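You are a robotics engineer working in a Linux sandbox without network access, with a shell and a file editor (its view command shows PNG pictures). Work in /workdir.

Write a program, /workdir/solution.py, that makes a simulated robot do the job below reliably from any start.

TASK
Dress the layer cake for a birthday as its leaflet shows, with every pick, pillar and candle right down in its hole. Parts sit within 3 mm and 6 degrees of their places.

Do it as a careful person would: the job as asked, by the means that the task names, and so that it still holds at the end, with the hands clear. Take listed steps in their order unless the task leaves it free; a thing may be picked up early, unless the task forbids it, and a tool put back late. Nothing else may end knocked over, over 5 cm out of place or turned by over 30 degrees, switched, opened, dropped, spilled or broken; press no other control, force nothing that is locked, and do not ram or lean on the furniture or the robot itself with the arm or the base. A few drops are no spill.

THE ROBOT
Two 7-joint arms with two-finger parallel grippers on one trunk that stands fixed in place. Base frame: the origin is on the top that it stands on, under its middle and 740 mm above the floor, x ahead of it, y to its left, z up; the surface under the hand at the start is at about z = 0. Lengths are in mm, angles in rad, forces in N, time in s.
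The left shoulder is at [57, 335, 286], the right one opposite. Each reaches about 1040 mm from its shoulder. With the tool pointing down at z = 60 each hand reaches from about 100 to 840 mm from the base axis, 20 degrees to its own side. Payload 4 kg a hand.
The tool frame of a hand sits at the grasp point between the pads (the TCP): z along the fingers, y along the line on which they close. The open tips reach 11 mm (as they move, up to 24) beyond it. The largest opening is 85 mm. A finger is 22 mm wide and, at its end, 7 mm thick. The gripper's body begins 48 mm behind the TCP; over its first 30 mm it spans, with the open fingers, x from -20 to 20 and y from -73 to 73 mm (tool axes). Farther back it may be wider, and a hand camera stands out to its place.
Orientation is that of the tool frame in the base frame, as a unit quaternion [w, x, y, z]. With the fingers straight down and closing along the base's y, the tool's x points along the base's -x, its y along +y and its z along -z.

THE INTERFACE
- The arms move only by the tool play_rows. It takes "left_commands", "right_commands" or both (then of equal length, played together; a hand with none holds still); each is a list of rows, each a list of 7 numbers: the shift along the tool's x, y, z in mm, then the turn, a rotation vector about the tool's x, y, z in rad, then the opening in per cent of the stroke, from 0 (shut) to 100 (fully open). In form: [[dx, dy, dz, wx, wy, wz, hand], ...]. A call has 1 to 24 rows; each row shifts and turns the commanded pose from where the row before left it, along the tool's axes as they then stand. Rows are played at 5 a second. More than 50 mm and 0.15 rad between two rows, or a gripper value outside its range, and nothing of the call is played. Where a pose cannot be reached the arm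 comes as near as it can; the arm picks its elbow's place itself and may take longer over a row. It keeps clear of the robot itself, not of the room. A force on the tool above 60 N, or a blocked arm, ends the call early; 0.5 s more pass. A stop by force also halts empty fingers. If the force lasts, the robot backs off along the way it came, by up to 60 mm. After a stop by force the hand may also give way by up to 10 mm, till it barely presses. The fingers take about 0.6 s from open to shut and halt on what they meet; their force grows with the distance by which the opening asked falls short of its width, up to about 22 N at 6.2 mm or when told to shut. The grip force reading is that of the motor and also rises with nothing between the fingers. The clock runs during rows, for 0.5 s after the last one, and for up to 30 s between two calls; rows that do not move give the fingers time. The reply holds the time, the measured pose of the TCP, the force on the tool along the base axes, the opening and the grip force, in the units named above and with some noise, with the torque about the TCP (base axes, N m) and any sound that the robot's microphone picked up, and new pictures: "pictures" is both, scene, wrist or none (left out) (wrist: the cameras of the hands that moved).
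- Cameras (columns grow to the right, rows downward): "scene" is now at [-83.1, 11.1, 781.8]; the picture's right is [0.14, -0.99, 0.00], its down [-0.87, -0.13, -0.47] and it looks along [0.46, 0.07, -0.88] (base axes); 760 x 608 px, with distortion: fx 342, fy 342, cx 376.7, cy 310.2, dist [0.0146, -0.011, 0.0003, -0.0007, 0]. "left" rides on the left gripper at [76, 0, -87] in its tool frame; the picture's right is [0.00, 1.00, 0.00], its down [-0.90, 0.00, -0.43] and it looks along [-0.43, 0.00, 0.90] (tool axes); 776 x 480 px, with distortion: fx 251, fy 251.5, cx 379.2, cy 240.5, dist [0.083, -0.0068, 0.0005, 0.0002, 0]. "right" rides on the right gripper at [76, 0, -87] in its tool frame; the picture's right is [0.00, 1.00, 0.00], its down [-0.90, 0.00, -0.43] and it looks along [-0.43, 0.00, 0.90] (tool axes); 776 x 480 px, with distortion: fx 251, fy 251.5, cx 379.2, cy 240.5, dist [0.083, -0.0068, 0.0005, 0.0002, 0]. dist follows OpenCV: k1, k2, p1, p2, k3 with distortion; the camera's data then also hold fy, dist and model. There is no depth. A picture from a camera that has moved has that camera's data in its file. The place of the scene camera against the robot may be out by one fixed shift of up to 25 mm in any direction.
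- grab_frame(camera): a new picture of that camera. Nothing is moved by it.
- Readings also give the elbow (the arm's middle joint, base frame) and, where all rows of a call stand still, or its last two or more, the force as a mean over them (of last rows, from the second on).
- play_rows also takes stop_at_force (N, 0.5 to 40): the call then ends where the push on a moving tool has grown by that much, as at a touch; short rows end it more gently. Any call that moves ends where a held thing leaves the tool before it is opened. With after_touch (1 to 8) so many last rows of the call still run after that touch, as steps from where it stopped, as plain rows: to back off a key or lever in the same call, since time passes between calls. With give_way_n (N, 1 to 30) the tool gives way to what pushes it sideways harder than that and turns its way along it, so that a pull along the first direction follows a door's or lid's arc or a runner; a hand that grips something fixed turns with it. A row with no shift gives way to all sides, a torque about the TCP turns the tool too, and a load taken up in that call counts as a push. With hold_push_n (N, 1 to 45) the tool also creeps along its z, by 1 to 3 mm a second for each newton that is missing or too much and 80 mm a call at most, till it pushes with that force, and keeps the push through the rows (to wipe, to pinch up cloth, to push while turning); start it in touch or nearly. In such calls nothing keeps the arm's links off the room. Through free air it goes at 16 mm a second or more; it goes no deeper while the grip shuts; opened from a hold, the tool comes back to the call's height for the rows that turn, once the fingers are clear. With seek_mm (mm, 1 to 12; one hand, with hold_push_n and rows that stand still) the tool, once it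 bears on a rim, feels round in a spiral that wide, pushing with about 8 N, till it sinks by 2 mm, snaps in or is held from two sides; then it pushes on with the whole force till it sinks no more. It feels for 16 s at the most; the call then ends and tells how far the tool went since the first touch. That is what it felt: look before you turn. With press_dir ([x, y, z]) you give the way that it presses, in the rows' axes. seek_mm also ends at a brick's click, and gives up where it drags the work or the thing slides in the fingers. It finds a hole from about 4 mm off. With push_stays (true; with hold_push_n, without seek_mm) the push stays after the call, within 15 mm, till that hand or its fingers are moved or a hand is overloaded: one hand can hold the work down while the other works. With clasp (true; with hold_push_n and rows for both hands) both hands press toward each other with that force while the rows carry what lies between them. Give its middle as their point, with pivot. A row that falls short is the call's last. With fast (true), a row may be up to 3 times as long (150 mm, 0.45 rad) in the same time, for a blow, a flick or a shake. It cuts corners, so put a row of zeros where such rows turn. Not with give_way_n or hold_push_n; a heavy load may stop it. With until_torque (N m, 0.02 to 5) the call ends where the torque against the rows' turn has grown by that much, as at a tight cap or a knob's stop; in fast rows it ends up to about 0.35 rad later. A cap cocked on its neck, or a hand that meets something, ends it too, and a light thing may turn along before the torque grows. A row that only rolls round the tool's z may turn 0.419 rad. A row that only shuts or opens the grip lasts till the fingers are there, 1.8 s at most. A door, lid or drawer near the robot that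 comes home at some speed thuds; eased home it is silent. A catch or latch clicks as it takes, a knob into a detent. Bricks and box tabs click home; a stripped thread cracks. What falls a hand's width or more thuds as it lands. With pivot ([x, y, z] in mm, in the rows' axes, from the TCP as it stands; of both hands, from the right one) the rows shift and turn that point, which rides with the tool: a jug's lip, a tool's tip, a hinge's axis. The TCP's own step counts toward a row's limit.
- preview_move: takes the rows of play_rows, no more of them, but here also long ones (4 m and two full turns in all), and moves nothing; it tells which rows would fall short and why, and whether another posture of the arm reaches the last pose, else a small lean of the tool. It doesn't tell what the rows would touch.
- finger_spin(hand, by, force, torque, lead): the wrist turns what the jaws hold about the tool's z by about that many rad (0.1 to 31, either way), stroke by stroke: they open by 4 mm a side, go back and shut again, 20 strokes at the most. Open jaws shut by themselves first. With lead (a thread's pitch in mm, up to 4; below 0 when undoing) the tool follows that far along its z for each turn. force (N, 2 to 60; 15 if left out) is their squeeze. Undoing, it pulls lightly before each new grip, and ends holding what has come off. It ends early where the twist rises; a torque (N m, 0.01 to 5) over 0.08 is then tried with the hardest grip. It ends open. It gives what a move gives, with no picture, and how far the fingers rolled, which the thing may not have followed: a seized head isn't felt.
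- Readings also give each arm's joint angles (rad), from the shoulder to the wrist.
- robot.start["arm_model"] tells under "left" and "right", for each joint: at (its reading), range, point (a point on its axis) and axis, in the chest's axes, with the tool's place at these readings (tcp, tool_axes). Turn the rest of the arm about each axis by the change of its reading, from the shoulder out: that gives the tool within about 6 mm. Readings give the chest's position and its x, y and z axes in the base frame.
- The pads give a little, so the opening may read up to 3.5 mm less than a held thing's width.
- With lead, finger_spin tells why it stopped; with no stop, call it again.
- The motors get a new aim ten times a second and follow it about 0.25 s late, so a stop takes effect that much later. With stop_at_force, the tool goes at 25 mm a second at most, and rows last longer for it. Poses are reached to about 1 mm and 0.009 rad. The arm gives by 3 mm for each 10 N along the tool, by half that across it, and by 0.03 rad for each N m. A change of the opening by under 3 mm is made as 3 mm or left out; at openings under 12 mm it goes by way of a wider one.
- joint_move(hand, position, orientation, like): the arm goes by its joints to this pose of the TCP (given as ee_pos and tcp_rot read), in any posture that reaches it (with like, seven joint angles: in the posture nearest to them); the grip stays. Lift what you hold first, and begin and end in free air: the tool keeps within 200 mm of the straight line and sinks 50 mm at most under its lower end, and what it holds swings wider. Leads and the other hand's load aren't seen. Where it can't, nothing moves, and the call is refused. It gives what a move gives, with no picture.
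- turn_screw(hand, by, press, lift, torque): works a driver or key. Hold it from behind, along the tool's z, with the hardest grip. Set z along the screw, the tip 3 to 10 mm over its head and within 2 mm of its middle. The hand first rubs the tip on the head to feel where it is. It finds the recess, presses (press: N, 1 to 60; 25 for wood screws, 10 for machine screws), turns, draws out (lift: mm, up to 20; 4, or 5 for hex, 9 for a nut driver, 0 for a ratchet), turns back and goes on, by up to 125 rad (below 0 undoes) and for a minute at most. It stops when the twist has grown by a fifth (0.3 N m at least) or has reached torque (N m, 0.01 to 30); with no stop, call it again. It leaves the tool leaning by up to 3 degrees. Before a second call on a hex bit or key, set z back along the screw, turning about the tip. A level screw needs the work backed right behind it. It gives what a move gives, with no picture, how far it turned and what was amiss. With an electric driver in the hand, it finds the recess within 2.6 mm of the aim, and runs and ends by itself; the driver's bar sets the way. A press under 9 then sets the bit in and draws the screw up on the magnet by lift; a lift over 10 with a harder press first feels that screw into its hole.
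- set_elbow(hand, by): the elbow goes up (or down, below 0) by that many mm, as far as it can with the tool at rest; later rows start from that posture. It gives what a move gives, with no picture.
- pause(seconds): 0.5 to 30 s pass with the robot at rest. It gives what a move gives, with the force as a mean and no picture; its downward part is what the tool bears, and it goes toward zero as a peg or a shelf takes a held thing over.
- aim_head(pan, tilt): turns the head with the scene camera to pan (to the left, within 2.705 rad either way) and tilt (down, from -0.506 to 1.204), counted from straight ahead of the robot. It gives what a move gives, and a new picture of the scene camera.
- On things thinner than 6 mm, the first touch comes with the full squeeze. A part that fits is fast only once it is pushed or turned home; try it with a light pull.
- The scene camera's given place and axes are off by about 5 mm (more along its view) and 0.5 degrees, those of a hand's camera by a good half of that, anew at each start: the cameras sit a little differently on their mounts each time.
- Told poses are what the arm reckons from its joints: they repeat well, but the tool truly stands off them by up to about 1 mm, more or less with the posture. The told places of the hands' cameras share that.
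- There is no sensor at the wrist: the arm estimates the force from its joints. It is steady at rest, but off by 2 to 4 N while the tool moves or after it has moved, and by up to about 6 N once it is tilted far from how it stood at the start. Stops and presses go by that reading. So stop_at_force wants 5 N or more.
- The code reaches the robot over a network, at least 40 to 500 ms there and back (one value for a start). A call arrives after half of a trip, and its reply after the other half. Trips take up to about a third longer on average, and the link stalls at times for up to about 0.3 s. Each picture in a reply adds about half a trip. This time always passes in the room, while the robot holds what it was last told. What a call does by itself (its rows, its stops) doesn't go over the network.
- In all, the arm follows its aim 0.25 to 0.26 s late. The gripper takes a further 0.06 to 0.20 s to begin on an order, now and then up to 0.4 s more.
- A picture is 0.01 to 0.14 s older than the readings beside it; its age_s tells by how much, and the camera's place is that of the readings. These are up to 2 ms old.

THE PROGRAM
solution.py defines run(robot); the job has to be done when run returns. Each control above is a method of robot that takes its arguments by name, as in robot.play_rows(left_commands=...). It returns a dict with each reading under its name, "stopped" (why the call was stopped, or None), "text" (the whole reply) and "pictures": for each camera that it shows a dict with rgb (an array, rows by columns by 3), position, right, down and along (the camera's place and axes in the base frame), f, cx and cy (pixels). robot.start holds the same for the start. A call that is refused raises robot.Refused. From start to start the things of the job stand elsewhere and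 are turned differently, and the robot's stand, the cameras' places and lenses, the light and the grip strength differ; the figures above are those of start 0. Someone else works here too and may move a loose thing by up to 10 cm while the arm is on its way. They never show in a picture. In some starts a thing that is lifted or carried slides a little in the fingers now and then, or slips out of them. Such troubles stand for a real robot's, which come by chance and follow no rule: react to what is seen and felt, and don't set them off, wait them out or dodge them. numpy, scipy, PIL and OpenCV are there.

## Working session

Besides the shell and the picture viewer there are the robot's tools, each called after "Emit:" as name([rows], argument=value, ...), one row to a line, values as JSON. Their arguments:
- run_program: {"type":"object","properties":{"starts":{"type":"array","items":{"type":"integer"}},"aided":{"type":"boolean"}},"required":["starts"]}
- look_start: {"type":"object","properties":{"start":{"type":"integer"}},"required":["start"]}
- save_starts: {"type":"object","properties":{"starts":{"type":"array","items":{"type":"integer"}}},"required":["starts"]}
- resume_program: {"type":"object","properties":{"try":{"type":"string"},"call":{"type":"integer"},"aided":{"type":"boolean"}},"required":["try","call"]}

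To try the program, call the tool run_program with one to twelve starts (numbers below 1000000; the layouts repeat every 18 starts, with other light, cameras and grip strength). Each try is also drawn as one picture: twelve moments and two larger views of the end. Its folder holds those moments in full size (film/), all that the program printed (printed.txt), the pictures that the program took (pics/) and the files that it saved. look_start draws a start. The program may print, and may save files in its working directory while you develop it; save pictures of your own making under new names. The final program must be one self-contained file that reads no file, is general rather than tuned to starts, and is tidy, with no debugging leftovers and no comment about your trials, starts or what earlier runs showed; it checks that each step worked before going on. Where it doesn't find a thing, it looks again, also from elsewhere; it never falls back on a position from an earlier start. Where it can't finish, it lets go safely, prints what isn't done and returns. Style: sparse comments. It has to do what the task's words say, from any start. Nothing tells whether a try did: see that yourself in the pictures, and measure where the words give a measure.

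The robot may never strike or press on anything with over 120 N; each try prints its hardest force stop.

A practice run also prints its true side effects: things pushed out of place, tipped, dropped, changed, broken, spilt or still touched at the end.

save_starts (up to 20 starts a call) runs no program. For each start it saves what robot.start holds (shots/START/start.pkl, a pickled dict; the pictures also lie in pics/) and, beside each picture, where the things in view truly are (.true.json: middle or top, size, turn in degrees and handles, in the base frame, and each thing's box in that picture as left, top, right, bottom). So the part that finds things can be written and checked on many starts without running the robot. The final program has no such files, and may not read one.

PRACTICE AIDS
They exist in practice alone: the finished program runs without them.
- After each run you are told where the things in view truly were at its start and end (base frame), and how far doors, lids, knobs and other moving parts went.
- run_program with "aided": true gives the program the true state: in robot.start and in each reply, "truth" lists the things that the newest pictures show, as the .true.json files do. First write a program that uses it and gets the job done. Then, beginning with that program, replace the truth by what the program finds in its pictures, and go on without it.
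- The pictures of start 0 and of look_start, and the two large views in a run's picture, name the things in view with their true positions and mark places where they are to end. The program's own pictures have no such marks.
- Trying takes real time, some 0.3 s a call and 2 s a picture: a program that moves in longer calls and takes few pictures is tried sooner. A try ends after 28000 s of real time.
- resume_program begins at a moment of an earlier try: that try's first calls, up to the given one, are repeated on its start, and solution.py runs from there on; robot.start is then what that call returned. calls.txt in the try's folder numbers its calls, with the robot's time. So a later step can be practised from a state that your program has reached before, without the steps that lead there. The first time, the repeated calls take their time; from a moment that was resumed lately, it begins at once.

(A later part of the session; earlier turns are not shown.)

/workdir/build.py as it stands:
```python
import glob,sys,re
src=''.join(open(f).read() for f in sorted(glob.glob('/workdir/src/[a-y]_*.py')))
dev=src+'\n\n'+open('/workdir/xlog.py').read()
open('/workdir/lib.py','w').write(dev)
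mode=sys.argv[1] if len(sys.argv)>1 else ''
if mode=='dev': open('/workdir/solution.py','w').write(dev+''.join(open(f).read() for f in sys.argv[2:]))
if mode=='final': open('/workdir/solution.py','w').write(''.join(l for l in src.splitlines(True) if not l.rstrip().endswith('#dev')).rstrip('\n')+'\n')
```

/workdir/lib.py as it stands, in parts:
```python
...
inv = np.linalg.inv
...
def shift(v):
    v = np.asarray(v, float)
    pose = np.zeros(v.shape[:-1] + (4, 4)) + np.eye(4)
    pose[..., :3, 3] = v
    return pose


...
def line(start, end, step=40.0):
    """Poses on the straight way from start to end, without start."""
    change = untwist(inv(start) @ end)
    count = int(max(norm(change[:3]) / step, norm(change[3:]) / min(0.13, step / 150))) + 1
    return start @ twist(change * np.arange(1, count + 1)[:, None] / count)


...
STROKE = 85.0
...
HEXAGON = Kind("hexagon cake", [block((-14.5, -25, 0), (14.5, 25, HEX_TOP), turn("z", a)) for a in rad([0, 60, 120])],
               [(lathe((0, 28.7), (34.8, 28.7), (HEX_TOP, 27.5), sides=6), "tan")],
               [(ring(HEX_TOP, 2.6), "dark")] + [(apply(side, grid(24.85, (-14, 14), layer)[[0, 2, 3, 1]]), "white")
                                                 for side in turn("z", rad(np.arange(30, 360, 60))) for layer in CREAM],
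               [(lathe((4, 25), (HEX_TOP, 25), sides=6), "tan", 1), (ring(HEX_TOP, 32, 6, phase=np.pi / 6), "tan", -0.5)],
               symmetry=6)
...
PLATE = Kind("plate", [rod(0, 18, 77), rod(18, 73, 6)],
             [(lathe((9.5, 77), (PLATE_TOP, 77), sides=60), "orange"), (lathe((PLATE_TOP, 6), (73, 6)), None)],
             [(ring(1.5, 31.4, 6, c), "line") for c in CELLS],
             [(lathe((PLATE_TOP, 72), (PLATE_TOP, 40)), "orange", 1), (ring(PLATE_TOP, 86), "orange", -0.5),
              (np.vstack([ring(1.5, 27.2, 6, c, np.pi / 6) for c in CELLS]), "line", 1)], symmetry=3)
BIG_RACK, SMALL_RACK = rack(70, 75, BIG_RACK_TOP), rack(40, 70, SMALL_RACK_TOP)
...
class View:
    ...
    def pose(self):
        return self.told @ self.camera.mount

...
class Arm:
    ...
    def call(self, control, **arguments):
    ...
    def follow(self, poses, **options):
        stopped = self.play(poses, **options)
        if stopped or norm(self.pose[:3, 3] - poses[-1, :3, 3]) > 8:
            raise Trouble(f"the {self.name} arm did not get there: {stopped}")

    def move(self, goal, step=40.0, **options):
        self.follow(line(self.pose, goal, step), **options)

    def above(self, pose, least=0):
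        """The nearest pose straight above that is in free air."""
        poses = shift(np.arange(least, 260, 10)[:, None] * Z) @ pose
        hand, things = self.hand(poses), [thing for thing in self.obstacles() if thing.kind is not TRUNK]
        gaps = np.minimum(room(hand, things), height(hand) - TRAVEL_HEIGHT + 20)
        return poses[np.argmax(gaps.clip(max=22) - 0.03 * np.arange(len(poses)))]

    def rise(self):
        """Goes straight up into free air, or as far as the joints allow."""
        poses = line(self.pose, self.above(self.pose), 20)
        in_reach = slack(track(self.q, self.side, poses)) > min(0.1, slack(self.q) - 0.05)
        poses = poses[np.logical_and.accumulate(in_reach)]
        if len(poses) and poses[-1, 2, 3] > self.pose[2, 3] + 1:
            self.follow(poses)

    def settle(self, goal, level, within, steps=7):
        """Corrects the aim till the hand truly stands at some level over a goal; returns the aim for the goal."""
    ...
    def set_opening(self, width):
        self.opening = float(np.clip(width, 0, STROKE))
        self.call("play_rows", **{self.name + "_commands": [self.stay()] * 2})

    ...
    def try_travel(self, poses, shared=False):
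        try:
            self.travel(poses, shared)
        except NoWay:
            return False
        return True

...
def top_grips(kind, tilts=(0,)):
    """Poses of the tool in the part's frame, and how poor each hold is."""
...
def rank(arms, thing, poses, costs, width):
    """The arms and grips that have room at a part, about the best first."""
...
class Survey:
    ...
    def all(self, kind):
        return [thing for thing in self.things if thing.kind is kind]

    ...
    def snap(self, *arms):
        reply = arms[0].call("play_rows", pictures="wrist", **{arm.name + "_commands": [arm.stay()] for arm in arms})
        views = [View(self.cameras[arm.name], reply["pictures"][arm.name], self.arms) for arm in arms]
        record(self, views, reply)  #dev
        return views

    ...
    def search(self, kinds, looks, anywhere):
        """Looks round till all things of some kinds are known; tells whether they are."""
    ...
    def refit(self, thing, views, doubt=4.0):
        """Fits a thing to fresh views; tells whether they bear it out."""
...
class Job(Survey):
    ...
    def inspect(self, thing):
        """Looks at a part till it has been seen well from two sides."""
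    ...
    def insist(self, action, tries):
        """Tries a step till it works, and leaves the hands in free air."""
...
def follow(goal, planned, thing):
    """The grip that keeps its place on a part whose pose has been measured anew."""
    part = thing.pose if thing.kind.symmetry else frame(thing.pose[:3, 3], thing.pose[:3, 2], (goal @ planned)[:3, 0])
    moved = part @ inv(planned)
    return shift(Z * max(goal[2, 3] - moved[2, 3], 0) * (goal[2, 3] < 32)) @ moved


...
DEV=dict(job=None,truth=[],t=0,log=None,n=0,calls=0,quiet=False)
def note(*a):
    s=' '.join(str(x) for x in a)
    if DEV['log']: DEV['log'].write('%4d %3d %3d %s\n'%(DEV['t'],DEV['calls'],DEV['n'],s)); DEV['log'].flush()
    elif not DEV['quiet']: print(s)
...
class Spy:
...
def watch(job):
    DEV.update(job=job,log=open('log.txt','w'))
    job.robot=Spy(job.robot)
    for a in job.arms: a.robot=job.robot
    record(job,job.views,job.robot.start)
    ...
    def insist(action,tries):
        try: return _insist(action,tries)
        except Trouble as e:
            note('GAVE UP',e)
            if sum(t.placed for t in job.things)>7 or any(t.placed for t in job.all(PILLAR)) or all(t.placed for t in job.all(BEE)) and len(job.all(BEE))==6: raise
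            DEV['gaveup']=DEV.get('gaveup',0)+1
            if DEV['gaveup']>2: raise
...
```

```bash
cd /workdir && for s in 149 158 161 128; do echo == $s; grep CYCLE runs/031_start$s/log.txt | sed 's/force.*//' | awk '{$2="";$3="";$4="";print}' | sort -s -k2,2n ; done
```

```text
== 149
89    0 52.5/0.0 48.8/0.3 45.2/3.1 | 45.2/3.1 up 44.8/1.9
178    0 52.5/0.1 48.8/0.8 46.5/1.4 * | 46.0/2.2 up 45.5/1.5
270    0 51.5/0.0 49.2/1.0 45.2/2.7 | 45.2/1.7 up 44.8/1.6
351    0 51.5/0.0 49.2/1.1 45.2/2.2 | 45.2/2.2 up 44.8/2.0
96    1 45.5/1.8 | 45.5/2.4 up 45.5/2.2
191    1 45.5/2.2 | 45.5/1.8 up 45.2/1.8
277    1 45.5/2.4 | 45.5/1.8 up 45.5/1.3
358    1 45.5/2.1 | 45.5/2.0 up 45.5/0.9
106    2 52.5/0.0 48.8/1.3 45.2/2.9 42.5/2.1 | 43.2/3.9 * up 43.2/3.1
201    2 52.5/0.1 48.8/1.1 44.8/2.4 43.2/3.6 | 43.2/3.8 up 43.2/3.3
286    2 52.5/0.1 48.8/0.3 44.8/2.7 43.2/3.6 | 43.2/3.7 up 43.2/2.8
368    2 52.5/0.0 48.8/1.3 44.8/2.5 43.5/3.6 | 43.5/3.6 up 43.2/3.7
120    3 50.8/0.0 44.8/2.8 | 44.8/2.0 up 44.8/2.1
208    3 50.8/0.0 45.2/2.7 | 44.8/2.6 up 44.8/1.5
294    3 51.2/0.1 45.2/2.5 | 45.2/2.8 up 44.8/1.7
376    3 51.2/0.0 45.2/2.1 | 45.2/2.1 up 44.8/1.6
135    4 44.8/2.5 | 44.8/2.4 up 44.8/2.1
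224    4 44.5/2.6 | 44.5/2.2 up 44.5/1.7
310    4 44.8/2.4 | 44.8/2.9 up 44.8/1.9
394    4 47.5/1.1 * | 45.2/1.2 * up 45.2/1.4
145    5 52.8/0.0 49.5/0.1 47.2/1.2 44.5/2.7 | 44.5/2.2 up 44.5/1.9
235    5 53.2/0.0 50.5/0.1 48.5/3.9 * 44.0/3.0 | 44.0/2.6 up 44.0/2.6
320    5 52.8/0.1 49.5/0.0 47.2/1.6 44.5/2.7 | 44.5/2.8 up 44.5/1.9
410    5 52.8/0.1 50.0/0.1 47.5/1.4 44.5/2.0 | 44.5/2.1 up 44.5/1.8
154    6 52.0/0.1 42.8/3.6 | 42.8/3.6 up 42.8/3.5
248    6 51.5/0.1 43.2/3.8 | 43.2/3.5 up 43.2/3.0
328    6 52.0/0.0 43.5/3.8 | 43.5/3.2 up 43.5/2.7
418    6 52.5/0.0 43.5/3.2 | 43.5/3.3 up 43.5/2.5
161    7 45.5/2.5 | 45.2/1.8 up 45.2/1.7
255    7 45.2/2.5 | 44.8/1.9 up 44.8/1.8
335    7 45.2/2.7 | 45.2/2.0 up 44.8/1.5
425    7 45.2/3.2 | 44.8/2.3 up 44.8/1.3
== 158
124    0 52.4/0.0 48.8/0.9 44.5/2.5 | 44.8/2.5 up 44.5/1.7
214    0 52.4/0.1 48.5/0.1 44.5/2.3 | 44.5/0.6 up 44.1/0.8
300    0 52.4/0.1 48.5/0.1 44.8/1.3 | 44.8/1.2 up 44.5/1.0
397    0 52.1/0.2 48.1/0.0 42.8/20.2 | 45.6/0.4 * up 46.0/0.8
130    1 44.5/2.7 | 44.5/3.1 up 44.1/2.0
221    1 45.6/0.7 | 45.6/1.4 up 45.6/1.0
307    1 46.0/1.1 * | 45.6/0.9 up 46.0/1.2
410    1 45.6/1.0 | 45.6/0.3 up 45.6/1.1
143    2 52.1/0.0 44.8/16.6 45.6/1.8 44.8/6.9 * | 45.2/6.7 * up 42.8/1.5
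231    2 52.4/0.0 48.5/0.1 39.5/10.8 45.2/9.5 * | 42.4/1.7 up 42.4/1.8
324    2 51.7/0.0 48.8/0.0 45.2/1.2 41.6/16.5* | 42.8/2.4 * up 42.4/1.3
420    2 52.4/0.0 48.5/0.0 44.8/2.5 44.8/6.0 * | 44.8/7.4 * up 42.4/2.0
158    3 51.7/0.1 44.8/1.7 * | 44.1/1.0 up 44.5/0.5
246    3 51.1/0.1 44.5/1.9 | 44.1/1.5 up 44.1/1.0
341    3 51.7/0.0 44.5/1.9 * | 44.1/0.1 up 44.1/0.9
434    3 51.1/0.0 44.8/1.1 * | 44.5/0.8 up 44.5/0.4
174    4 44.8/2.0 | 44.5/1.2 up 44.5/0.6
263    4 44.8/1.4 | 44.8/1.2 up 44.5/0.7
359    4 44.8/2.0 | 44.8/1.0 up 44.5/0.7
451    4 44.8/1.6 | 44.5/1.2 up 44.5/1.1
184    5 53.6/0.1 50.4/0.1 47.7/0.0 44.5/1.2 | 44.1/1.4 up 44.1/1.1
272    5 53.6/0.3 50.4/0.0 47.7/0.1 44.5/2.2 | 44.1/1.0 up 44.1/0.5
368    5 53.6/0.0 50.4/0.1 47.7/0.0 44.5/2.7 | 44.1/0.9 up 44.1/0.9
460    5 53.2/0.0 50.4/0.0 47.1/0.0 44.1/2.1 | 43.5/1.0 up 43.5/1.7
193    6 52.1/0.0 42.8/2.1 | 42.8/1.9 up 42.4/1.7
280    6 52.1/0.0 42.8/3.1 | 42.8/2.0 up 42.4/1.3
376    6 51.7/0.0 42.8/1.5 | 42.8/2.3 up 42.4/1.8
469    6 52.4/0.1 43.1/1.6 * | 43.1/2.0 up 42.8/1.0
200    7 44.5/1.4 | 44.5/1.1 up 44.1/1.0
288    7 44.8/2.1 | 44.5/1.0 up 44.5/1.0
383    7 44.8/1.9 | 44.5/1.5 up 44.5/0.6
483    7 45.2/1.4 | 45.2/1.3 up 45.2/1.3
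== 161
94    0 52.4/0.0 48.6/0.8 45.2/2.1 | 45.2/2.1 up 45.2/2.0
196    0 52.4/0.1 48.3/0.1 44.5/18.4 | 46.0/0.6 * up 46.0/1.4
294    0 52.1/0.1 49.0/0.1 45.6/1.3 | 45.6/1.4 up 45.2/0.6
390    0 52.1/0.0 49.0/0.1 45.6/1.0 | 45.6/1.5 up 45.6/0.9
102    1 46.0/1.9 | 46.0/2.2 up 46.0/1.7
211    1 45.2/1.2 | 45.2/0.7 up 45.2/0.4
302    1 47.5/1.6 * | 45.2/1.0 up 45.2/0.5
398    1 45.2/1.9 * | 45.2/0.9 up 45.2/0.7
113    2 51.7/0.2 49.0/1.1 45.2/2.7 43.3/4.6 | 43.7/3.9 up 43.3/3.7
222    2 52.1/0.1 49.0/0.0 45.6/1.1 42.6/3.0 | 42.6/3.0 up 42.6/2.7
319    2 52.1/0.2 49.0/0.0 45.6/1.0 42.6/2.8 | 42.6/2.1 up 42.6/2.3
415    2 52.1/0.1 49.0/0.1 45.6/1.1 42.6/3.0 | 42.6/2.7 up 42.6/2.2
121    3 51.3/0.0 45.2/3.0 | 45.2/3.0 up 45.2/2.0
233    3 51.3/0.1 47.9/0.1 | 44.5/0.1 up 44.8/1.4
329    3 51.3/0.0 44.5/1.4 * | 44.5/1.1 up 44.5/1.3
424    3 51.3/0.0 44.8/1.5 | 44.8/1.1 up 44.8/0.4
142    4 45.6/2.3 | 45.6/2.4 up 45.2/1.6
249    4 44.8/1.9 | 44.8/1.5 up 44.5/1.1
344    4 45.2/1.5 | 44.8/1.1 up 44.8/0.7
441    4 44.5/1.8 | 44.5/1.2 up 44.5/0.9
152    5 53.2/0.0 50.5/0.0 47.5/1.0 44.8/3.0 * | 44.8/2.9 up 44.5/2.5
259    5 53.6/0.1 50.5/0.1 47.5/0.2 44.8/1.8 | 44.5/1.0 up 44.5/1.1
356    5 52.8/0.0 50.2/0.0 47.1/1.1 44.8/1.5 | 44.8/0.8 up 44.5/0.8
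452    5 53.2/0.0 50.5/0.0 47.5/0.5 44.1/2.1 | 44.1/1.4 up 44.1/1.0
168    6 52.4/0.1 43.7/3.8 | 44.8/1.7 * up 42.6/2.6
269    6 52.4/0.0 43.3/2.2 | 43.3/2.1 up 42.9/1.6
365    6 52.4/0.1 43.3/2.3 | 43.3/2.6 up 42.9/2.0
461    6 52.1/0.0 42.9/3.1 | 42.9/2.8 up 42.9/2.7
181    7 45.6/0.9 | 45.6/1.6 up 45.6/0.9
277    7 45.2/1.7 | 45.2/1.2 up 45.2/0.9
373    7 45.2/1.9 | 45.2/1.0 up 45.2/0.7
470    7 45.2/1.6 | 45.2/0.7 up 45.2/0.7
== 128
109    0 52.4/0.1 48.8/0.9 45.6/2.1 * | 45.2/1.6 up 45.2/1.7
222    0 52.8/0.1 48.8/0.1 45.2/1.3 | 45.2/1.4 up 45.2/1.1
321    0 52.0/0.0 49.2/0.1 45.2/0.9 | 45.6/1.2 up 45.2/1.2
418    0 52.4/0.2 48.4/0.0 48.0/0.1 * | 45.6/0.6 up 45.6/1.0
124    1 45.2/3.1 | 44.8/2.0 up 44.8/1.9
228    1 45.6/1.6 | 45.6/1.0 up 45.2/0.7
328    1 44.0/1.6 | 44.0/1.4 up 44.0/0.9
434    1 44.0/1.6 | 44.0/0.2 up 44.0/0.9
138    2 52.8/0.1 49.2/1.4 46.0/1.7 * 45.2/2.0 * | 43.2/2.5 * up 42.4/1.3
239    2 52.4/0.0 48.4/0.1 45.2/0.2 * 41.6/2.6 | 41.6/2.4 up 41.6/2.5
339    2 52.0/0.2 48.8/0.0 45.2/0.9 42.8/1.6 * | 42.8/2.1 up 42.8/1.5
447    2 52.0/0.0 48.8/0.1 45.6/0.7 42.8/7.6 * | 42.8/7.8 * up 42.8/1.3
155    3 51.6/0.0 44.0/1.5 | 43.6/1.4 up 43.6/1.1
253    3 51.6/0.1 43.6/1.5 | 43.6/1.9 up 43.6/1.5
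352    3 51.6/0.2 43.6/1.0 | 43.6/1.6 up 43.6/0.6
462    3 51.6/0.1 43.6/1.4 | 43.6/1.3 up 43.6/0.8
172    4 44.0/1.9 | 44.0/0.8 up 43.6/1.2
271    4 44.4/1.8 | 44.0/1.4 up 44.0/1.0
368    4 44.4/1.0 | 44.4/1.1 up 44.0/1.0
478    4 44.0/1.5 | 44.0/1.3 up 44.0/0.5
183    5 52.8/0.2 49.6/0.0 46.8/0.0 43.6/2.0 | 43.2/0.8 up 43.2/1.0
281    5 52.8/0.2 50.0/0.0 46.8/0.1 44.0/2.1 | 43.6/1.7 up 43.6/1.4
379    5 53.2/0.1 50.0/0.1 47.2/0.2 44.4/1.0 | 44.8/1.6 up 44.4/1.6
488    5 52.8/0.0 50.0/0.0 47.2/0.0 44.4/1.7 | 44.4/1.8 up 44.4/1.2
192    6 52.4/0.1 42.8/1.9 * | 42.8/1.2 up 42.8/1.5
290    6 52.4/0.0 42.8/1.3 * | 42.8/1.9 up 42.8/2.0
387    6 52.4/0.0 39.2/21.2 | 42.8/1.4 * up 42.4/1.8
496    6 52.4/0.0 41.2/3.1 | 41.2/3.0 up 41.2/2.5
207    7 45.6/0.2 * | 45.6/1.1 up 45.6/1.3
305    7 45.2/0.8 | 45.2/1.3 up 45.2/1.5
401    7 42.0/19.3 | 45.2/0.8 * up 45.6/0.5
504    7 45.2/0.2 | 45.6/0.7 up 45.2/0.9
```

```bash
cd /workdir && cat > x9.py <<'E'

PLANS=[tuple(np.arange(58,44.5,-1.0)),(54,51,48,45),(45,45),(55.5,52.5,49.5,46.5),tuple(np.arange(56.5,44.9,-0.5)),(46.5,46.5)]
def run(robot):
    job=Job(robot); watch(job)
    job.insist(job.get_bearings,4)
    job.insist(lambda: job.search([PLATE,BIG_RACK,SMALL_RACK,HEXAGON],6,False),2)
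    base=3*int(np.random.default_rng(int(job.cake.pose[0,3]*10)).integers(2))
    for h,thing in enumerate(job.all(HEXAGON)):
      try:
        job.inspect(thing)
        poses,costs=top_grips(HEXAGON)
        for arm,goal in rank(job.arms,thing,thing.pose@poses,costs,54):
            arm.opening=59
            if arm.try_travel(np.array([arm.above(goal,75),goal])): break
        else: continue
        planned=inv(goal)@thing.pose
        def act(ws):
            r=arm.call('play_rows',**{arm.name+'_commands':[[0.0]*6+[100*float(w)/STROKE] for w in ws]})
            arm.opening=float(ws[-1])
            return '%4.1f/%-4.1f%s'%(arm.width,r[arm.name+'_grip_force'],'*' if r['stopped'] else ' ')
        for cycle in range(18):
            k=(cycle+h)%6
            if cycle==0 or moved:
                arm.move(shift(50*Z)@goal,20)
                job.refit(thing,job.snap(arm)); goal=follow(goal,planned,thing)
                arm.move(shift(12*Z)@goal,8)
                aim=arm.settle(goal,12,0.7)
                arm.follow(line(arm.aim,aim,4))
                arm.settle(goal,0,0.35,2); aim=arm.aim
            t=DEV['t']
            s=[act(PLANS[k])]; s+=['(%.1f)'%(DEV['t']-t)]
            s+=['|',act((arm.opening,)*2),act((arm.opening,)*2)]
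            arm.set_opening(59)
            moved='*' in ' '.join(s)
            note('CYCLE',k,h,cycle,' '.join(s))
        arm.move(shift(50*Z)@goal,20); arm.rise()
      except Trouble as e: note('!!',e); arm.rise()
E
python build.py dev x9.py
```

```text
(no output)
```

Emit:
run_program(starts=[149,158,161,128,123,146], aided=true)

```text
start 149: the program ran to its end; ended at 360 s after 236 calls; force stops 0; side effects: none; picture: runs/032_start149/film.png
truly, at the start (base frame, mm): layer cake middle [285.0, 10.0, 39.0], turned -90.0 degrees; cake pillar middle [319.0, 400.0, 11.0], turned 81.0 degrees; cake pillar middle [307.0, 265.0, 50.0], turned -90.0 degrees; cake pillar middle [336.0, 210.0, 11.0], turned -21.0 degrees; honeycomb plate middle [482.0, 371.0, 37.0], turned 58.0 degrees; hexagon cake middle [126.0, -158.0, 18.0], turned -93.0 degrees; candle holder middle [331.0, -178.0, 8.0], turned 81.0 degrees; birthday candle middle [334.0, -209.0, 36.0], turned -105.0 degrees; hexagon cake middle [24.0, -176.0, 18.0], turned 62.0 degrees; candle holder middle [311.0, -113.0, 9.0], turned 164.0 degrees; birthday candle middle [322.0, -258.0, 36.0], turned -105.0 degrees; hexagon cake middle [160.0, -330.0, 18.0], turned 0.0 degrees; candle holder middle [233.0, -316.0, 8.0], turned -178.0 degrees; birthday candle middle [309.0, -306.0, 36.0], turned -105.0 degrees; sugar bee middle [242.0, 466.0, 6.0], turned 72.0 degrees; sugar bee middle [122.0, 309.0, 19.0], turned 171.0 degrees
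truly, at the end (base frame, mm): layer cake middle [285.0, 10.0, 39.0], turned -90.0 degrees; cake pillar middle [336.0, 210.0, 11.0], turned -21.0 degrees; honeycomb plate middle [482.0, 371.0, 37.0], turned 58.0 degrees; hexagon cake middle [123.0, -157.0, 18.0], turned -93.0 degrees; candle holder middle [331.0, -178.0, 8.0], turned 81.0 degrees; birthday candle middle [334.0, -209.0, 36.0], turned -105.0 degrees; hexagon cake middle [23.0, -176.0, 18.0], turned 62.0 degrees; candle holder middle [311.0, -113.0, 9.0], turned 164.0 degrees; birthday candle middle [322.0, -258.0, 36.0], turned -105.0 degrees; hexagon cake middle [160.0, -330.0, 18.0], turned 0.0 degrees; candle holder middle [233.0, -316.0, 8.0], turned -178.0 degrees; birthday candle middle [309.0, -306.0, 36.0], turned -105.0 degrees; sugar bee middle [122.0, 309.0, 19.0], turned 171.0 degrees; sugar bee middle [361.0, 202.0, 6.0], turned -5.0 degrees; sugar bee middle [439.0, 114.0, 9.0], turned 31.0 degrees; sugar bee middle [34.0, 216.0, 6.0], turned 63.0 degrees

start 158: the program crashed; ended at 267 s after 166 calls; force stops 0; side effects: party cell broken; picture: runs/032_start158/film.png
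truly, at the start (base frame, mm): layer cake middle [335.0, -40.0, 39.0], turned -90.0 degrees; cake pillar middle [423.0, 361.0, 11.0], turned 161.0 degrees; cake pillar middle [355.0, 219.0, 50.0], turned -88.0 degrees; cake pillar middle [337.0, 117.0, 11.0], turned -80.0 degrees; honeycomb plate middle [475.0, 207.0, 37.0], turned -89.0 degrees; hexagon cake middle [142.0, -183.0, 18.0], turned 116.0 degrees; candle holder middle [435.0, -301.0, 8.0], turned -10.0 degrees; birthday candle middle [375.0, -246.0, 36.0], turned -93.0 degrees; hexagon cake middle [256.0, -319.0, 18.0], turned -90.0 degrees; candle holder middle [416.0, -406.0, 8.0], turned 5.0 degrees; birthday candle middle [372.0, -296.0, 36.0], turned -93.0 degrees; hexagon cake middle [266.0, -420.0, 18.0], turned -93.0 degrees; candle holder middle [165.0, -301.0, 8.0], turned 132.0 degrees; birthday candle middle [369.0, -346.0, 36.0], turned -93.0 degrees; sugar bee middle [344.0, 356.0, 8.0], turned 70.0 degrees; sugar bee middle [178.0, -11.0, 6.0], turned -169.0 degrees
truly, at the end (base frame, mm): layer cake middle [335.0, -40.0, 39.0], turned -90.0 degrees; cake pillar middle [337.0, 117.0, 11.0], turned -80.0 degrees; hexagon cake middle [137.0, -190.0, 18.0], turned 115.0 degrees; candle holder middle [435.0, -301.0, 8.0], turned -10.0 degrees; birthday candle middle [375.0, -246.0, 36.0], turned -93.0 degrees; hexagon cake middle [232.0, -362.0, 16.0], turned -89.0 degrees; candle holder middle [416.0, -406.0, 8.0], turned 5.0 degrees; birthday candle middle [372.0, -296.0, 36.0], turned -93.0 degrees; hexagon cake middle [266.0, -420.0, 18.0], turned -93.0 degrees; candle holder middle [165.0, -301.0, 8.0], turned 132.0 degrees; birthday candle middle [369.0, -346.0, 36.0], turned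 -93.0 degrees; sugar bee middle [178.0, -11.0, 6.0], turned -169.0 degrees; sugar bee middle [200.0, 167.0, 8.0], turned -26.0 degrees; sugar bee middle [144.0, 265.0, 8.0], turned -16.0 degrees; sugar beehive middle [231.0, -227.0, 17.0], turned 16.0 degrees; low wooden block middle [348.0, -295.0, 13.0], turned -93.0 degrees
Traceback (most recent call last):
  File "solution.py", line 2307, in run
    arm.follow(line(arm.aim,aim,4))
    ~~~~~~~~~~^^^^^^^^^^^^^^^^^^^^^
  File "solution.py", line 973, in follow
    raise Trouble(f"the {self.name} arm did not get there: {stopped}")
<run_path>.Trouble: the left arm did not get there: None

During handling of the above exception, another exception occurred:

Traceback (most recent call last):
  File "solution.py", line 2316, in run
    except Trouble as e: note('!!',e); arm.rise()
                                       ~~~~~~~~^^
  File "solution.py", line 991, in rise
    self.follow(poses)
    ~~~~~~~~~~~^^^^^^^
  File "solution.py", line 973, in follow
    raise Trouble(f"the {self.name} arm did not get there: {stopped}")
<run_path>.Trouble: the left arm did not get there: None

start 161: the program ran to its end; ended at 377 s after 224 calls; force stops 0; side effects: none; picture: runs/032_start161/film.png
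truly, at the start (base frame, mm): layer cake middle [335.0, 10.0, 39.0], turned -90.0 degrees; cake pillar middle [388.0, 357.0, 11.0], turned 94.0 degrees; cake pillar middle [445.0, 355.0, 11.0], turned 147.0 degrees; cake pillar middle [414.0, 189.0, 11.0], turned -14.0 degrees; honeycomb plate middle [558.0, 321.0, 37.0], turned -159.0 degrees; hexagon cake middle [196.0, -162.0, 18.0], turned -97.0 degrees; candle holder middle [178.0, -252.0, 8.0], turned 48.0 degrees; birthday candle middle [411.0, -209.0, 36.0], turned -100.0 degrees; hexagon cake middle [269.0, -252.0, 18.0], turned -95.0 degrees; candle holder middle [167.0, -64.0, 8.0], turned 101.0 degrees; birthday candle middle [402.0, -259.0, 36.0], turned -100.0 degrees; hexagon cake middle [84.0, -237.0, 18.0], turned 87.0 degrees; candle holder middle [470.0, -324.0, 8.0], turned -155.0 degrees; birthday candle middle [393.0, -308.0, 36.0], turned -100.0 degrees; sugar bee middle [154.0, 188.0, 8.0], turned -131.0 degrees; sugar bee middle [310.0, 401.0, 8.0], turned -153.0 degrees
truly, at the end (base frame, mm): layer cake middle [335.0, 10.0, 39.0], turned -90.0 degrees; cake pillar middle [414.0, 189.0, 11.0], turned -14.0 degrees; hexagon cake middle [197.0, -164.0, 18.0], turned -97.0 degrees; candle holder middle [178.0, -252.0, 8.0], turned 48.0 degrees; birthday candle middle [411.0, -209.0, 36.0], turned -100.0 degrees; hexagon cake middle [269.0, -255.0, 18.0], turned -95.0 degrees; candle holder middle [167.0, -64.0, 8.0], turned 101.0 degrees; birthday candle middle [402.0, -259.0, 36.0], turned -100.0 degrees; hexagon cake middle [84.0, -237.0, 18.0], turned 87.0 degrees; candle holder middle [470.0, -324.0, 8.0], turned -155.0 degrees; birthday candle middle [393.0, -308.0, 36.0],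 turned -100.0 degrees; sugar bee middle [154.0, 188.0, 8.0], turned -131.0 degrees; sugar bee middle [310.0, 401.0, 8.0], turned -153.0 degrees; sugar bee middle [169.0, 74.0, 8.0], turned -27.0 degrees; sugar bee middle [226.0, 165.0, 9.0], turned 101.0 degrees; sugar bee middle [205.0, 276.0, 23.0], turned 6.0 degrees

start 128: the program ran to its end; ended at 410 s after 254 calls; force stops 0; side effects: none; picture: runs/032_start128/film.png
truly, at the start (base frame, mm): layer cake middle [373.0, 11.0, 39.0], turned -88.0 degrees; cake pillar middle [434.0, 313.0, 11.0], turned -172.0 degrees; cake pillar middle [357.0, 265.0, 50.0], turned -90.0 degrees; cake pillar middle [357.0, 210.0, 50.0], turned -90.0 degrees; honeycomb plate middle [529.0, 282.0, 37.0], turned -90.0 degrees; hexagon cake middle [179.0, -149.0, 18.0], turned -119.0 degrees; candle holder middle [423.0, -332.0, 8.0], turned 102.0 degrees; birthday candle middle [363.0, -165.0, 36.0], turned -89.0 degrees; hexagon cake middle [189.0, -279.0, 18.0], turned -14.0 degrees; candle holder middle [504.0, -226.0, 8.0], turned -70.0 degrees; birthday candle middle [364.0, -215.0, 36.0], turned -89.0 degrees; hexagon cake middle [289.0, -351.0, 18.0], turned -150.0 degrees; candle holder middle [409.0, -251.0, 8.0], turned -167.0 degrees; birthday candle middle [364.0, -265.0, 36.0], turned -89.0 degrees; sugar bee middle [264.0, 75.0, 10.0], turned -70.0 degrees; sugar bee middle [354.0, 355.0, 6.0], turned 85.0 degrees
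truly, at the end (base frame, mm): layer cake middle [373.0, 11.0, 39.0], turned -88.0 degrees; cake pillar middle [357.0, 265.0, 50.0], turned -90.0 degrees; cake pillar middle [357.0, 210.0, 50.0], turned -90.0 degrees; honeycomb plate middle [529.0, 282.0, 37.0], turned -90.0 degrees; hexagon cake middle [178.0, -149.0, 18.0], turned -119.0 degrees; candle holder middle [423.0, -332.0, 8.0], turned 102.0 degrees; birthday candle middle [363.0, -165.0, 36.0], turned -89.0 degrees; hexagon cake middle [186.0, -279.0, 18.0], turned -15.0 degrees; candle holder middle [504.0, -226.0, 8.0], turned -70.0 degrees; birthday candle middle [364.0, -215.0, 36.0], turned -89.0 degrees; hexagon cake middle [289.0, -351.0, 18.0], turned -150.0 degrees; candle holder middle [409.0, -251.0, 8.0], turned -167.0 degrees; birthday candle middle [364.0, -265.0, 36.0], turned -89.0 degrees; sugar bee middle [264.0, 75.0, 10.0], turned -70.0 degrees; sugar bee middle [210.0, 186.0, 8.0], turned -85.0 degrees; sugar bee middle [281.0, 168.0, 9.0], turned -97.0 degrees

start 123: the program ran to its end; ended at 620 s after 395 calls; force stops 0; side effects: none; picture: runs/032_start123/film.png
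truly, at the start (base frame, mm): layer cake middle [335.0, 110.0, 39.0], turned -90.0 degrees; cake pillar middle [286.0, 423.0, 11.0], turned -156.0 degrees; cake pillar middle [269.0, 341.0, 50.0], turned -82.0 degrees; cake pillar middle [474.0, 289.0, 11.0], turned -7.0 degrees; honeycomb plate middle [557.0, 436.0, 37.0], turned 88.0 degrees; hexagon cake middle [226.0, -76.0, 18.0], turned -72.0 degrees; candle holder middle [499.0, -181.0, 8.0], turned -89.0 degrees; birthday candle middle [369.0, -61.0, 36.0], turned -95.0 degrees; hexagon cake middle [217.0, -176.0, 18.0], turned -157.0 degrees; candle holder middle [396.0, -49.0, 8.0], turned 158.0 degrees; birthday candle middle [365.0, -111.0, 36.0], turned -95.0 degrees; hexagon cake middle [285.0, -270.0, 18.0], turned -58.0 degrees; candle holder middle [399.0, -253.0, 8.0], turned -48.0 degrees; birthday candle middle [361.0, -161.0, 36.0], turned -95.0 degrees; sugar bee middle [423.0, 302.0, 8.0], turned 90.0 degrees; sugar bee middle [464.0, 138.0, 8.0], turned 171.0 degrees
truly, at the end (base frame, mm): layer cake middle [335.0, 110.0, 39.0], turned -90.0 degrees; cake pillar middle [269.0, 341.0, 50.0], turned -82.0 degrees; honeycomb plate middle [557.0, 436.0, 37.0], turned 88.0 degrees; hexagon cake middle [227.0, -77.0, 18.0], turned -72.0 degrees; candle holder middle [499.0, -181.0, 8.0], turned -89.0 degrees; birthday candle middle [369.0, -61.0, 36.0], turned -95.0 degrees; hexagon cake middle [219.0, -174.0, 18.0], turned -157.0 degrees; candle holder middle [396.0, -49.0, 8.0], turned 158.0 degrees; birthday candle middle [365.0, -111.0, 36.0], turned -95.0 degrees; hexagon cake middle [291.0, -269.0, 18.0], turned -59.0 degrees; candle holder middle [399.0, -253.0, 8.0], turned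 -48.0 degrees; birthday candle middle [361.0, -161.0, 36.0], turned -95.0 degrees; sugar beehive middle [475.0, -147.0, 17.0], turned 71.0 degrees; low wooden block middle [341.0, -109.0, 13.0], turned -95.0 degrees; red tub middle [405.0, -640.0, 23.0], turned -90.0 degrees; toy rolling pin middle [220.0, -680.0, 16.0], turned -87.0 degrees

start 146: the program ran to its end; ended at 495 s after 242 calls; force stops 0; side effects: none; picture: runs/032_start146/film.png
truly, at the start (base frame, mm): layer cake middle [373.0, 11.0, 39.0], turned -88.0 degrees; cake pillar middle [434.0, 313.0, 11.0], turned -172.0 degrees; cake pillar middle [357.0, 265.0, 50.0], turned -90.0 degrees; cake pillar middle [357.0, 210.0, 50.0], turned -90.0 degrees; honeycomb plate middle [529.0, 282.0, 37.0], turned -90.0 degrees; hexagon cake middle [179.0, -149.0, 18.0], turned -119.0 degrees; candle holder middle [423.0, -332.0, 8.0], turned 102.0 degrees; birthday candle middle [363.0, -165.0, 36.0], turned -89.0 degrees; hexagon cake middle [189.0, -279.0, 18.0], turned -14.0 degrees; candle holder middle [504.0, -226.0, 8.0], turned -70.0 degrees; birthday candle middle [364.0, -215.0, 36.0], turned -89.0 degrees; hexagon cake middle [289.0, -351.0, 18.0], turned -150.0 degrees; candle holder middle [409.0, -251.0, 8.0], turned -167.0 degrees; birthday candle middle [364.0, -265.0, 36.0], turned -89.0 degrees; sugar bee middle [264.0, 75.0, 10.0], turned -70.0 degrees; sugar bee middle [354.0, 355.0, 6.0], turned 85.0 degrees
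truly, at the end (base frame, mm): layer cake middle [373.0, 11.0, 39.0], turned -88.0 degrees; cake pillar middle [357.0, 265.0, 50.0], turned -90.0 degrees; cake pillar middle [357.0, 210.0, 50.0], turned -90.0 degrees; honeycomb plate middle [529.0, 282.0, 37.0], turned -90.0 degrees; hexagon cake middle [176.0, -148.0, 18.0], turned -119.0 degrees; candle holder middle [423.0, -332.0, 8.0], turned 102.0 degrees; birthday candle middle [363.0, -165.0, 36.0], turned -89.0 degrees; hexagon cake middle [192.0, -281.0, 18.0], turned -15.0 degrees; candle holder middle [504.0, -226.0, 8.0], turned -70.0 degrees; birthday candle middle [364.0, -215.0, 36.0], turned -89.0 degrees; hexagon cake middle [289.0, -351.0, 18.0], turned -150.0 degrees; candle holder middle [409.0, -251.0, 8.0], turned -167.0 degrees; birthday candle middle [364.0, -265.0, 36.0], turned -89.0 degrees; sugar bee middle [264.0, 75.0, 10.0], turned -70.0 degrees; sugar bee middle [210.0, 186.0, 8.0], turned -85.0 degrees; sugar bee middle [281.0, 168.0, 9.0], turned -97.0 degrees
```

```bash
cd /workdir && python - <<'E'
import glob,re,collections
R=collections.defaultdict(list)
for f in sorted(glob.glob('runs/032*/log.txt')):
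    for l in open(f):
        if 'CYCLE' in l:
            p=l.split(); k=int(p[4]); R[k].append((f[14:17],p[5],p[6],' '.join(p[7:])))
for k in sorted(R):
    ev=[]; F=[]
    for r in R[k]:
        v=[(float(a),float(b)) for a,b in re.findall(r'([\d.]+)/([\d.]+)',r[3])]
        bad='*' in r[3] or max(b for a,b in v)>4.5 or max(a for a,b in v)-min(a for a,b in v)>1
        if bad: ev.append(r)
        else: F.append(v[-1])
    import numpy as np
    F=np.array(F)
    print('plan',k,'n',len(R[k]),'events',len(ev),'w',F[:,0].mean().round(1),F[:,0].std().round(1),'F',np.percentile(F[:,1],[0,10,50,90,100]))
    for r in ev: print('     ',*r)
E
grep -v -E 'refit|settle' runs/032_start158/log.txt | tail -22 | cut -c1-170
```

```text
plan 0 n 36 events 15 w 45.4 0.5 F [1.1 1.7 2.1 2.4 2.7]
      123 0 0 46.8/4.1 * (4.0) | 45.6/1.3 45.6/1.7
      123 0 6 46.0/2.0 * (4.1) | 45.6/0.7 45.6/1.1
      123 1 5 46.0/1.5 * (4.3) | 46.0/0.9 46.0/1.3
      123 1 11 46.0/0.3 (4.0) | 45.6/1.3 * 45.6/1.2
      123 1 17 45.6/0.5 * (4.3) | 45.6/1.0 45.6/0.7
      123 2 10 47.6/6.9 * (4.4) | 45.6/2.2 45.6/1.3
      128 0 6 47.2/6.7 * (3.7) | 45.6/1.8 45.6/1.9
      128 1 11 47.2/0.5 * (3.9) | 44.4/1.4 44.4/1.9
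      146 0 6 46.8/3.2 * (4.9) | 46.1/2.1 46.1/1.9
      146 1 5 45.6/1.7 (4.6) | 47.6/5.5 * 46.1/1.7
      146 1 17 46.1/1.3 * (5.3) | 46.1/1.3 * 46.1/1.1
      158 0 6 47.1/3.8 * (3.9) | 45.2/1.4 45.2/1.8
      158 0 12 45.6/2.5 * (4.0) | 45.6/1.7 45.6/1.2
      161 2 4 55.1/0.2 * (3.8) | 45.6/1.7 45.6/2.2
      161 2 16 45.6/1.5 * (4.2) | 45.6/1.6 45.6/1.8
plan 1 n 36 events 13 w 44.9 0.7 F [1.2  1.52 2.3  2.9  3.3 ]
      123 0 1 46.4/1.3 * (2.5) | 46.0/0.8 46.0/1.1
      123 1 0 46.0/1.2 * (2.4) | 46.0/0.8 46.0/0.9
      123 1 6 44.8/7.2 (1.7) | 46.4/6.3 * 46.0/0.9 *
      123 1 12 44.8/7.3 (1.7) | 46.4/3.0 * 45.6/0.9 *
      123 2 5 46.0/4.0 * (2.6) | 44.8/2.1 44.8/2.1
      123 2 11 42.0/15.8 (1.6) | 46.0/4.6 * 44.8/2.0
      123 2 17 41.6/15.6 (1.7) | 46.4/3.9 * 45.6/1.7
      128 1 0 46.0/2.0 * (2.3) | 46.0/0.7 46.0/1.0
      146 0 7 44.4/20.2 (2.0) | 46.3/3.4 * 46.1/2.0
      149 1 12 46.5/2.4 * (2.7) | 46.0/1.2 46.0/1.5
      158 0 1 41.6/16.9 (2.0) | 45.6/2.3 * 45.2/1.4
      158 0 7 42.4/17.9 (1.5) | 46.0/2.3 * 46.0/1.0
      158 0 13 41.2/15.8 (1.6) | 45.6/2.0 * 45.6/1.5
plan 2 n 36 events 7 w 45.4 0.4 F [1.2  1.48 1.9  2.42 3.1 ]
      123 0 8 46.8/1.3 * (1.9) | 45.6/2.1 * 45.6/1.1
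      123 0 14 47.2/1.2 * (1.9) | 44.4/1.6 44.4/2.3
      123 1 13 45.6/0.8 * (1.8) | 45.6/1.5 45.6/1.2
      128 0 2 45.6/1.9 * (1.8) | 45.6/1.4 45.6/1.5
      128 0 8 45.2/1.5 * (1.7) | 45.2/1.9 45.2/1.9
      128 1 13 46.0/1.6 * (1.8) | 46.0/1.2 46.0/1.2
      161 0 2 46.0/1.7 (1.3) | 45.6/1.3 * 45.2/1.0
plan 3 n 36 events 3 w 46.5 0.3 F [0.4  0.64 1.3  1.7  2.4 ]
      123 2 1 43.6/15.7 (1.5) | 47.2/1.1 * 46.8/0.8
      123 2 7 41.6/12.1 (1.6) | 47.2/0.3 * 46.8/1.3
      123 2 13 42.8/14.5 (1.5) | 47.2/1.2 * 46.8/0.9
plan 4 n 36 events 16 w 45.4 0.5 F [0.9  1.19 1.6  2.01 2.4 ]
      123 0 16 54.4/1.6 (6.5) | 44.8/1.5 44.8/1.6
      123 1 3 51.2/2.6 * (6.4) | 46.0/1.3 * 46.0/1.5
      123 2 2 46.0/1.5 * (6.9) | 46.0/2.0 46.0/1.4
      123 2 8 46.8/5.3 * (5.7) | 45.6/2.0 45.6/1.8
      123 2 14 47.2/7.6 * (5.8) | 46.8/2.8 * 46.8/3.4 *
      128 0 10 45.2/1.5 * (6.3) | 45.2/1.3 45.2/1.4
      128 0 16 46.0/2.0 * (6.0) | 45.6/0.8 46.0/0.8
      146 0 16 47.2/4.7 * (7.0) | 46.1/1.4 46.1/2.0
      146 1 9 47.6/7.4 * (6.3) | 45.6/2.0 45.6/2.1
      146 1 15 48.0/6.2 * (6.4) | 46.1/1.6 46.1/1.9
      149 1 3 46.0/2.0 * (6.0) | 46.0/1.7 46.0/1.9
      149 1 9 45.2/2.1 (5.9) | 46.0/1.5 * 46.0/1.5
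      149 1 15 47.5/5.7 * (6.0) | 46.0/1.7 46.0/1.9
      158 0 4 47.1/4.2 * (5.9) | 46.0/1.9 * 45.6/1.5
      161 2 2 46.7/1.9 (6.3) | 45.6/2.2 * 45.6/1.6
      161 2 14 46.0/2.3 * (7.1) | 45.6/1.4 * 45.6/1.3
plan 5 n 36 events 8 w 46.7 0.5 F [0.6  0.87 1.2  1.83 2.1 ]
      123 1 10 47.6/0.4 * (1.8) | 47.2/0.5 47.2/0.3
      123 2 15 48.0/0.4 * (2.2) | 46.8/2.7 46.0/1.6
      128 0 5 47.6/1.3 * (1.8) | 47.2/1.0 47.2/0.6
      149 0 5 47.2/1.2 * (1.8) | 47.2/0.9 47.2/1.1
      149 0 17 47.2/1.6 (1.2) | 48.5/4.3 * 46.8/1.1
      149 1 4 47.2/1.6 (1.2) | 48.5/4.0 * 46.5/1.4
      149 1 10 47.2/1.8 * (1.9) | 47.2/0.6 47.2/1.0
      161 0 17 47.1/0.6 (1.4) | 46.7/1.1 * 46.7/1.2
 130  65  20 CYCLE 3 0 3 46.7/2.0   (1.4) | 46.4/1.3   46.4/0.4  
 136  66  20 STOP play_rows stopped in row 24 (left hand): the held thing left the tool; the commanded pose is now the
 137  67  20 STOP play_rows stopped in row 2 (left hand): the held thing left the tool; the commanded pose is now the 
 139  69  20 CYCLE 4 0 4 47.1/4.2 * (5.9) | 46.0/1.9 * 45.6/1.5  
 149  78  21 CYCLE 5 0 5 46.7/1.0   (1.1) | 46.7/0.8   46.7/1.3  
 153  79  21 STOP play_rows stopped in row 14 (left hand): the held thing left the tool; the commanded pose is now the
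 156  82  21 CYCLE 0 0 6 47.1/3.8 * (3.9) | 45.2/1.4   45.2/1.8  
 165  90  22 STOP play_rows stopped in row 2 (left hand): the held thing left the tool; the commanded pose is now the 
 167  92  22 CYCLE 1 0 7 42.4/17.9  (1.5) | 46.0/2.3 * 46.0/1.0  
 177 102  23 CYCLE 2 0 8 45.6/1.9   (1.1) | 45.6/2.2   45.6/2.0  
 182 106  23 CYCLE 3 0 9 46.4/1.8   (1.5) | 46.0/1.1   46.0/1.4  
 191 110  23 CYCLE 4 0 10 46.0/2.6   (6.4) | 45.6/1.3   45.6/2.1  
 196 114  23 CYCLE 5 0 11 47.1/1.5   (1.2) | 47.1/1.7   47.1/1.3  
 200 115  23 STOP play_rows stopped in row 14 (left hand): the held thing left the tool; the commanded pose is now the
 203 118  23 CYCLE 0 0 12 45.6/2.5 * (4.0) | 45.6/1.7   45.6/1.2  
 212 127  24 STOP play_rows stopped in row 2 (left hand): the held thing left the tool; the commanded pose is now the 
 214 129  24 CYCLE 1 0 13 41.2/15.8  (1.6) | 45.6/2.0 * 45.6/1.5  
 225 139  25 CYCLE 2 0 14 44.5/3.0   (1.2) | 44.1/3.1   44.1/3.1  
 229 143  25 CYCLE 3 0 15 46.7/2.6   (1.4) | 46.4/1.4   46.4/1.7  
 239 147  25 CYCLE 4 0 16 45.6/3.2   (6.1) | 45.2/1.1   45.2/1.6  
 243 151  25 CYCLE 5 0 17 46.4/1.6   (1.2) | 46.4/0.9   46.4/1.1  
 265 165  27 !! the left arm did not get there: None
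```

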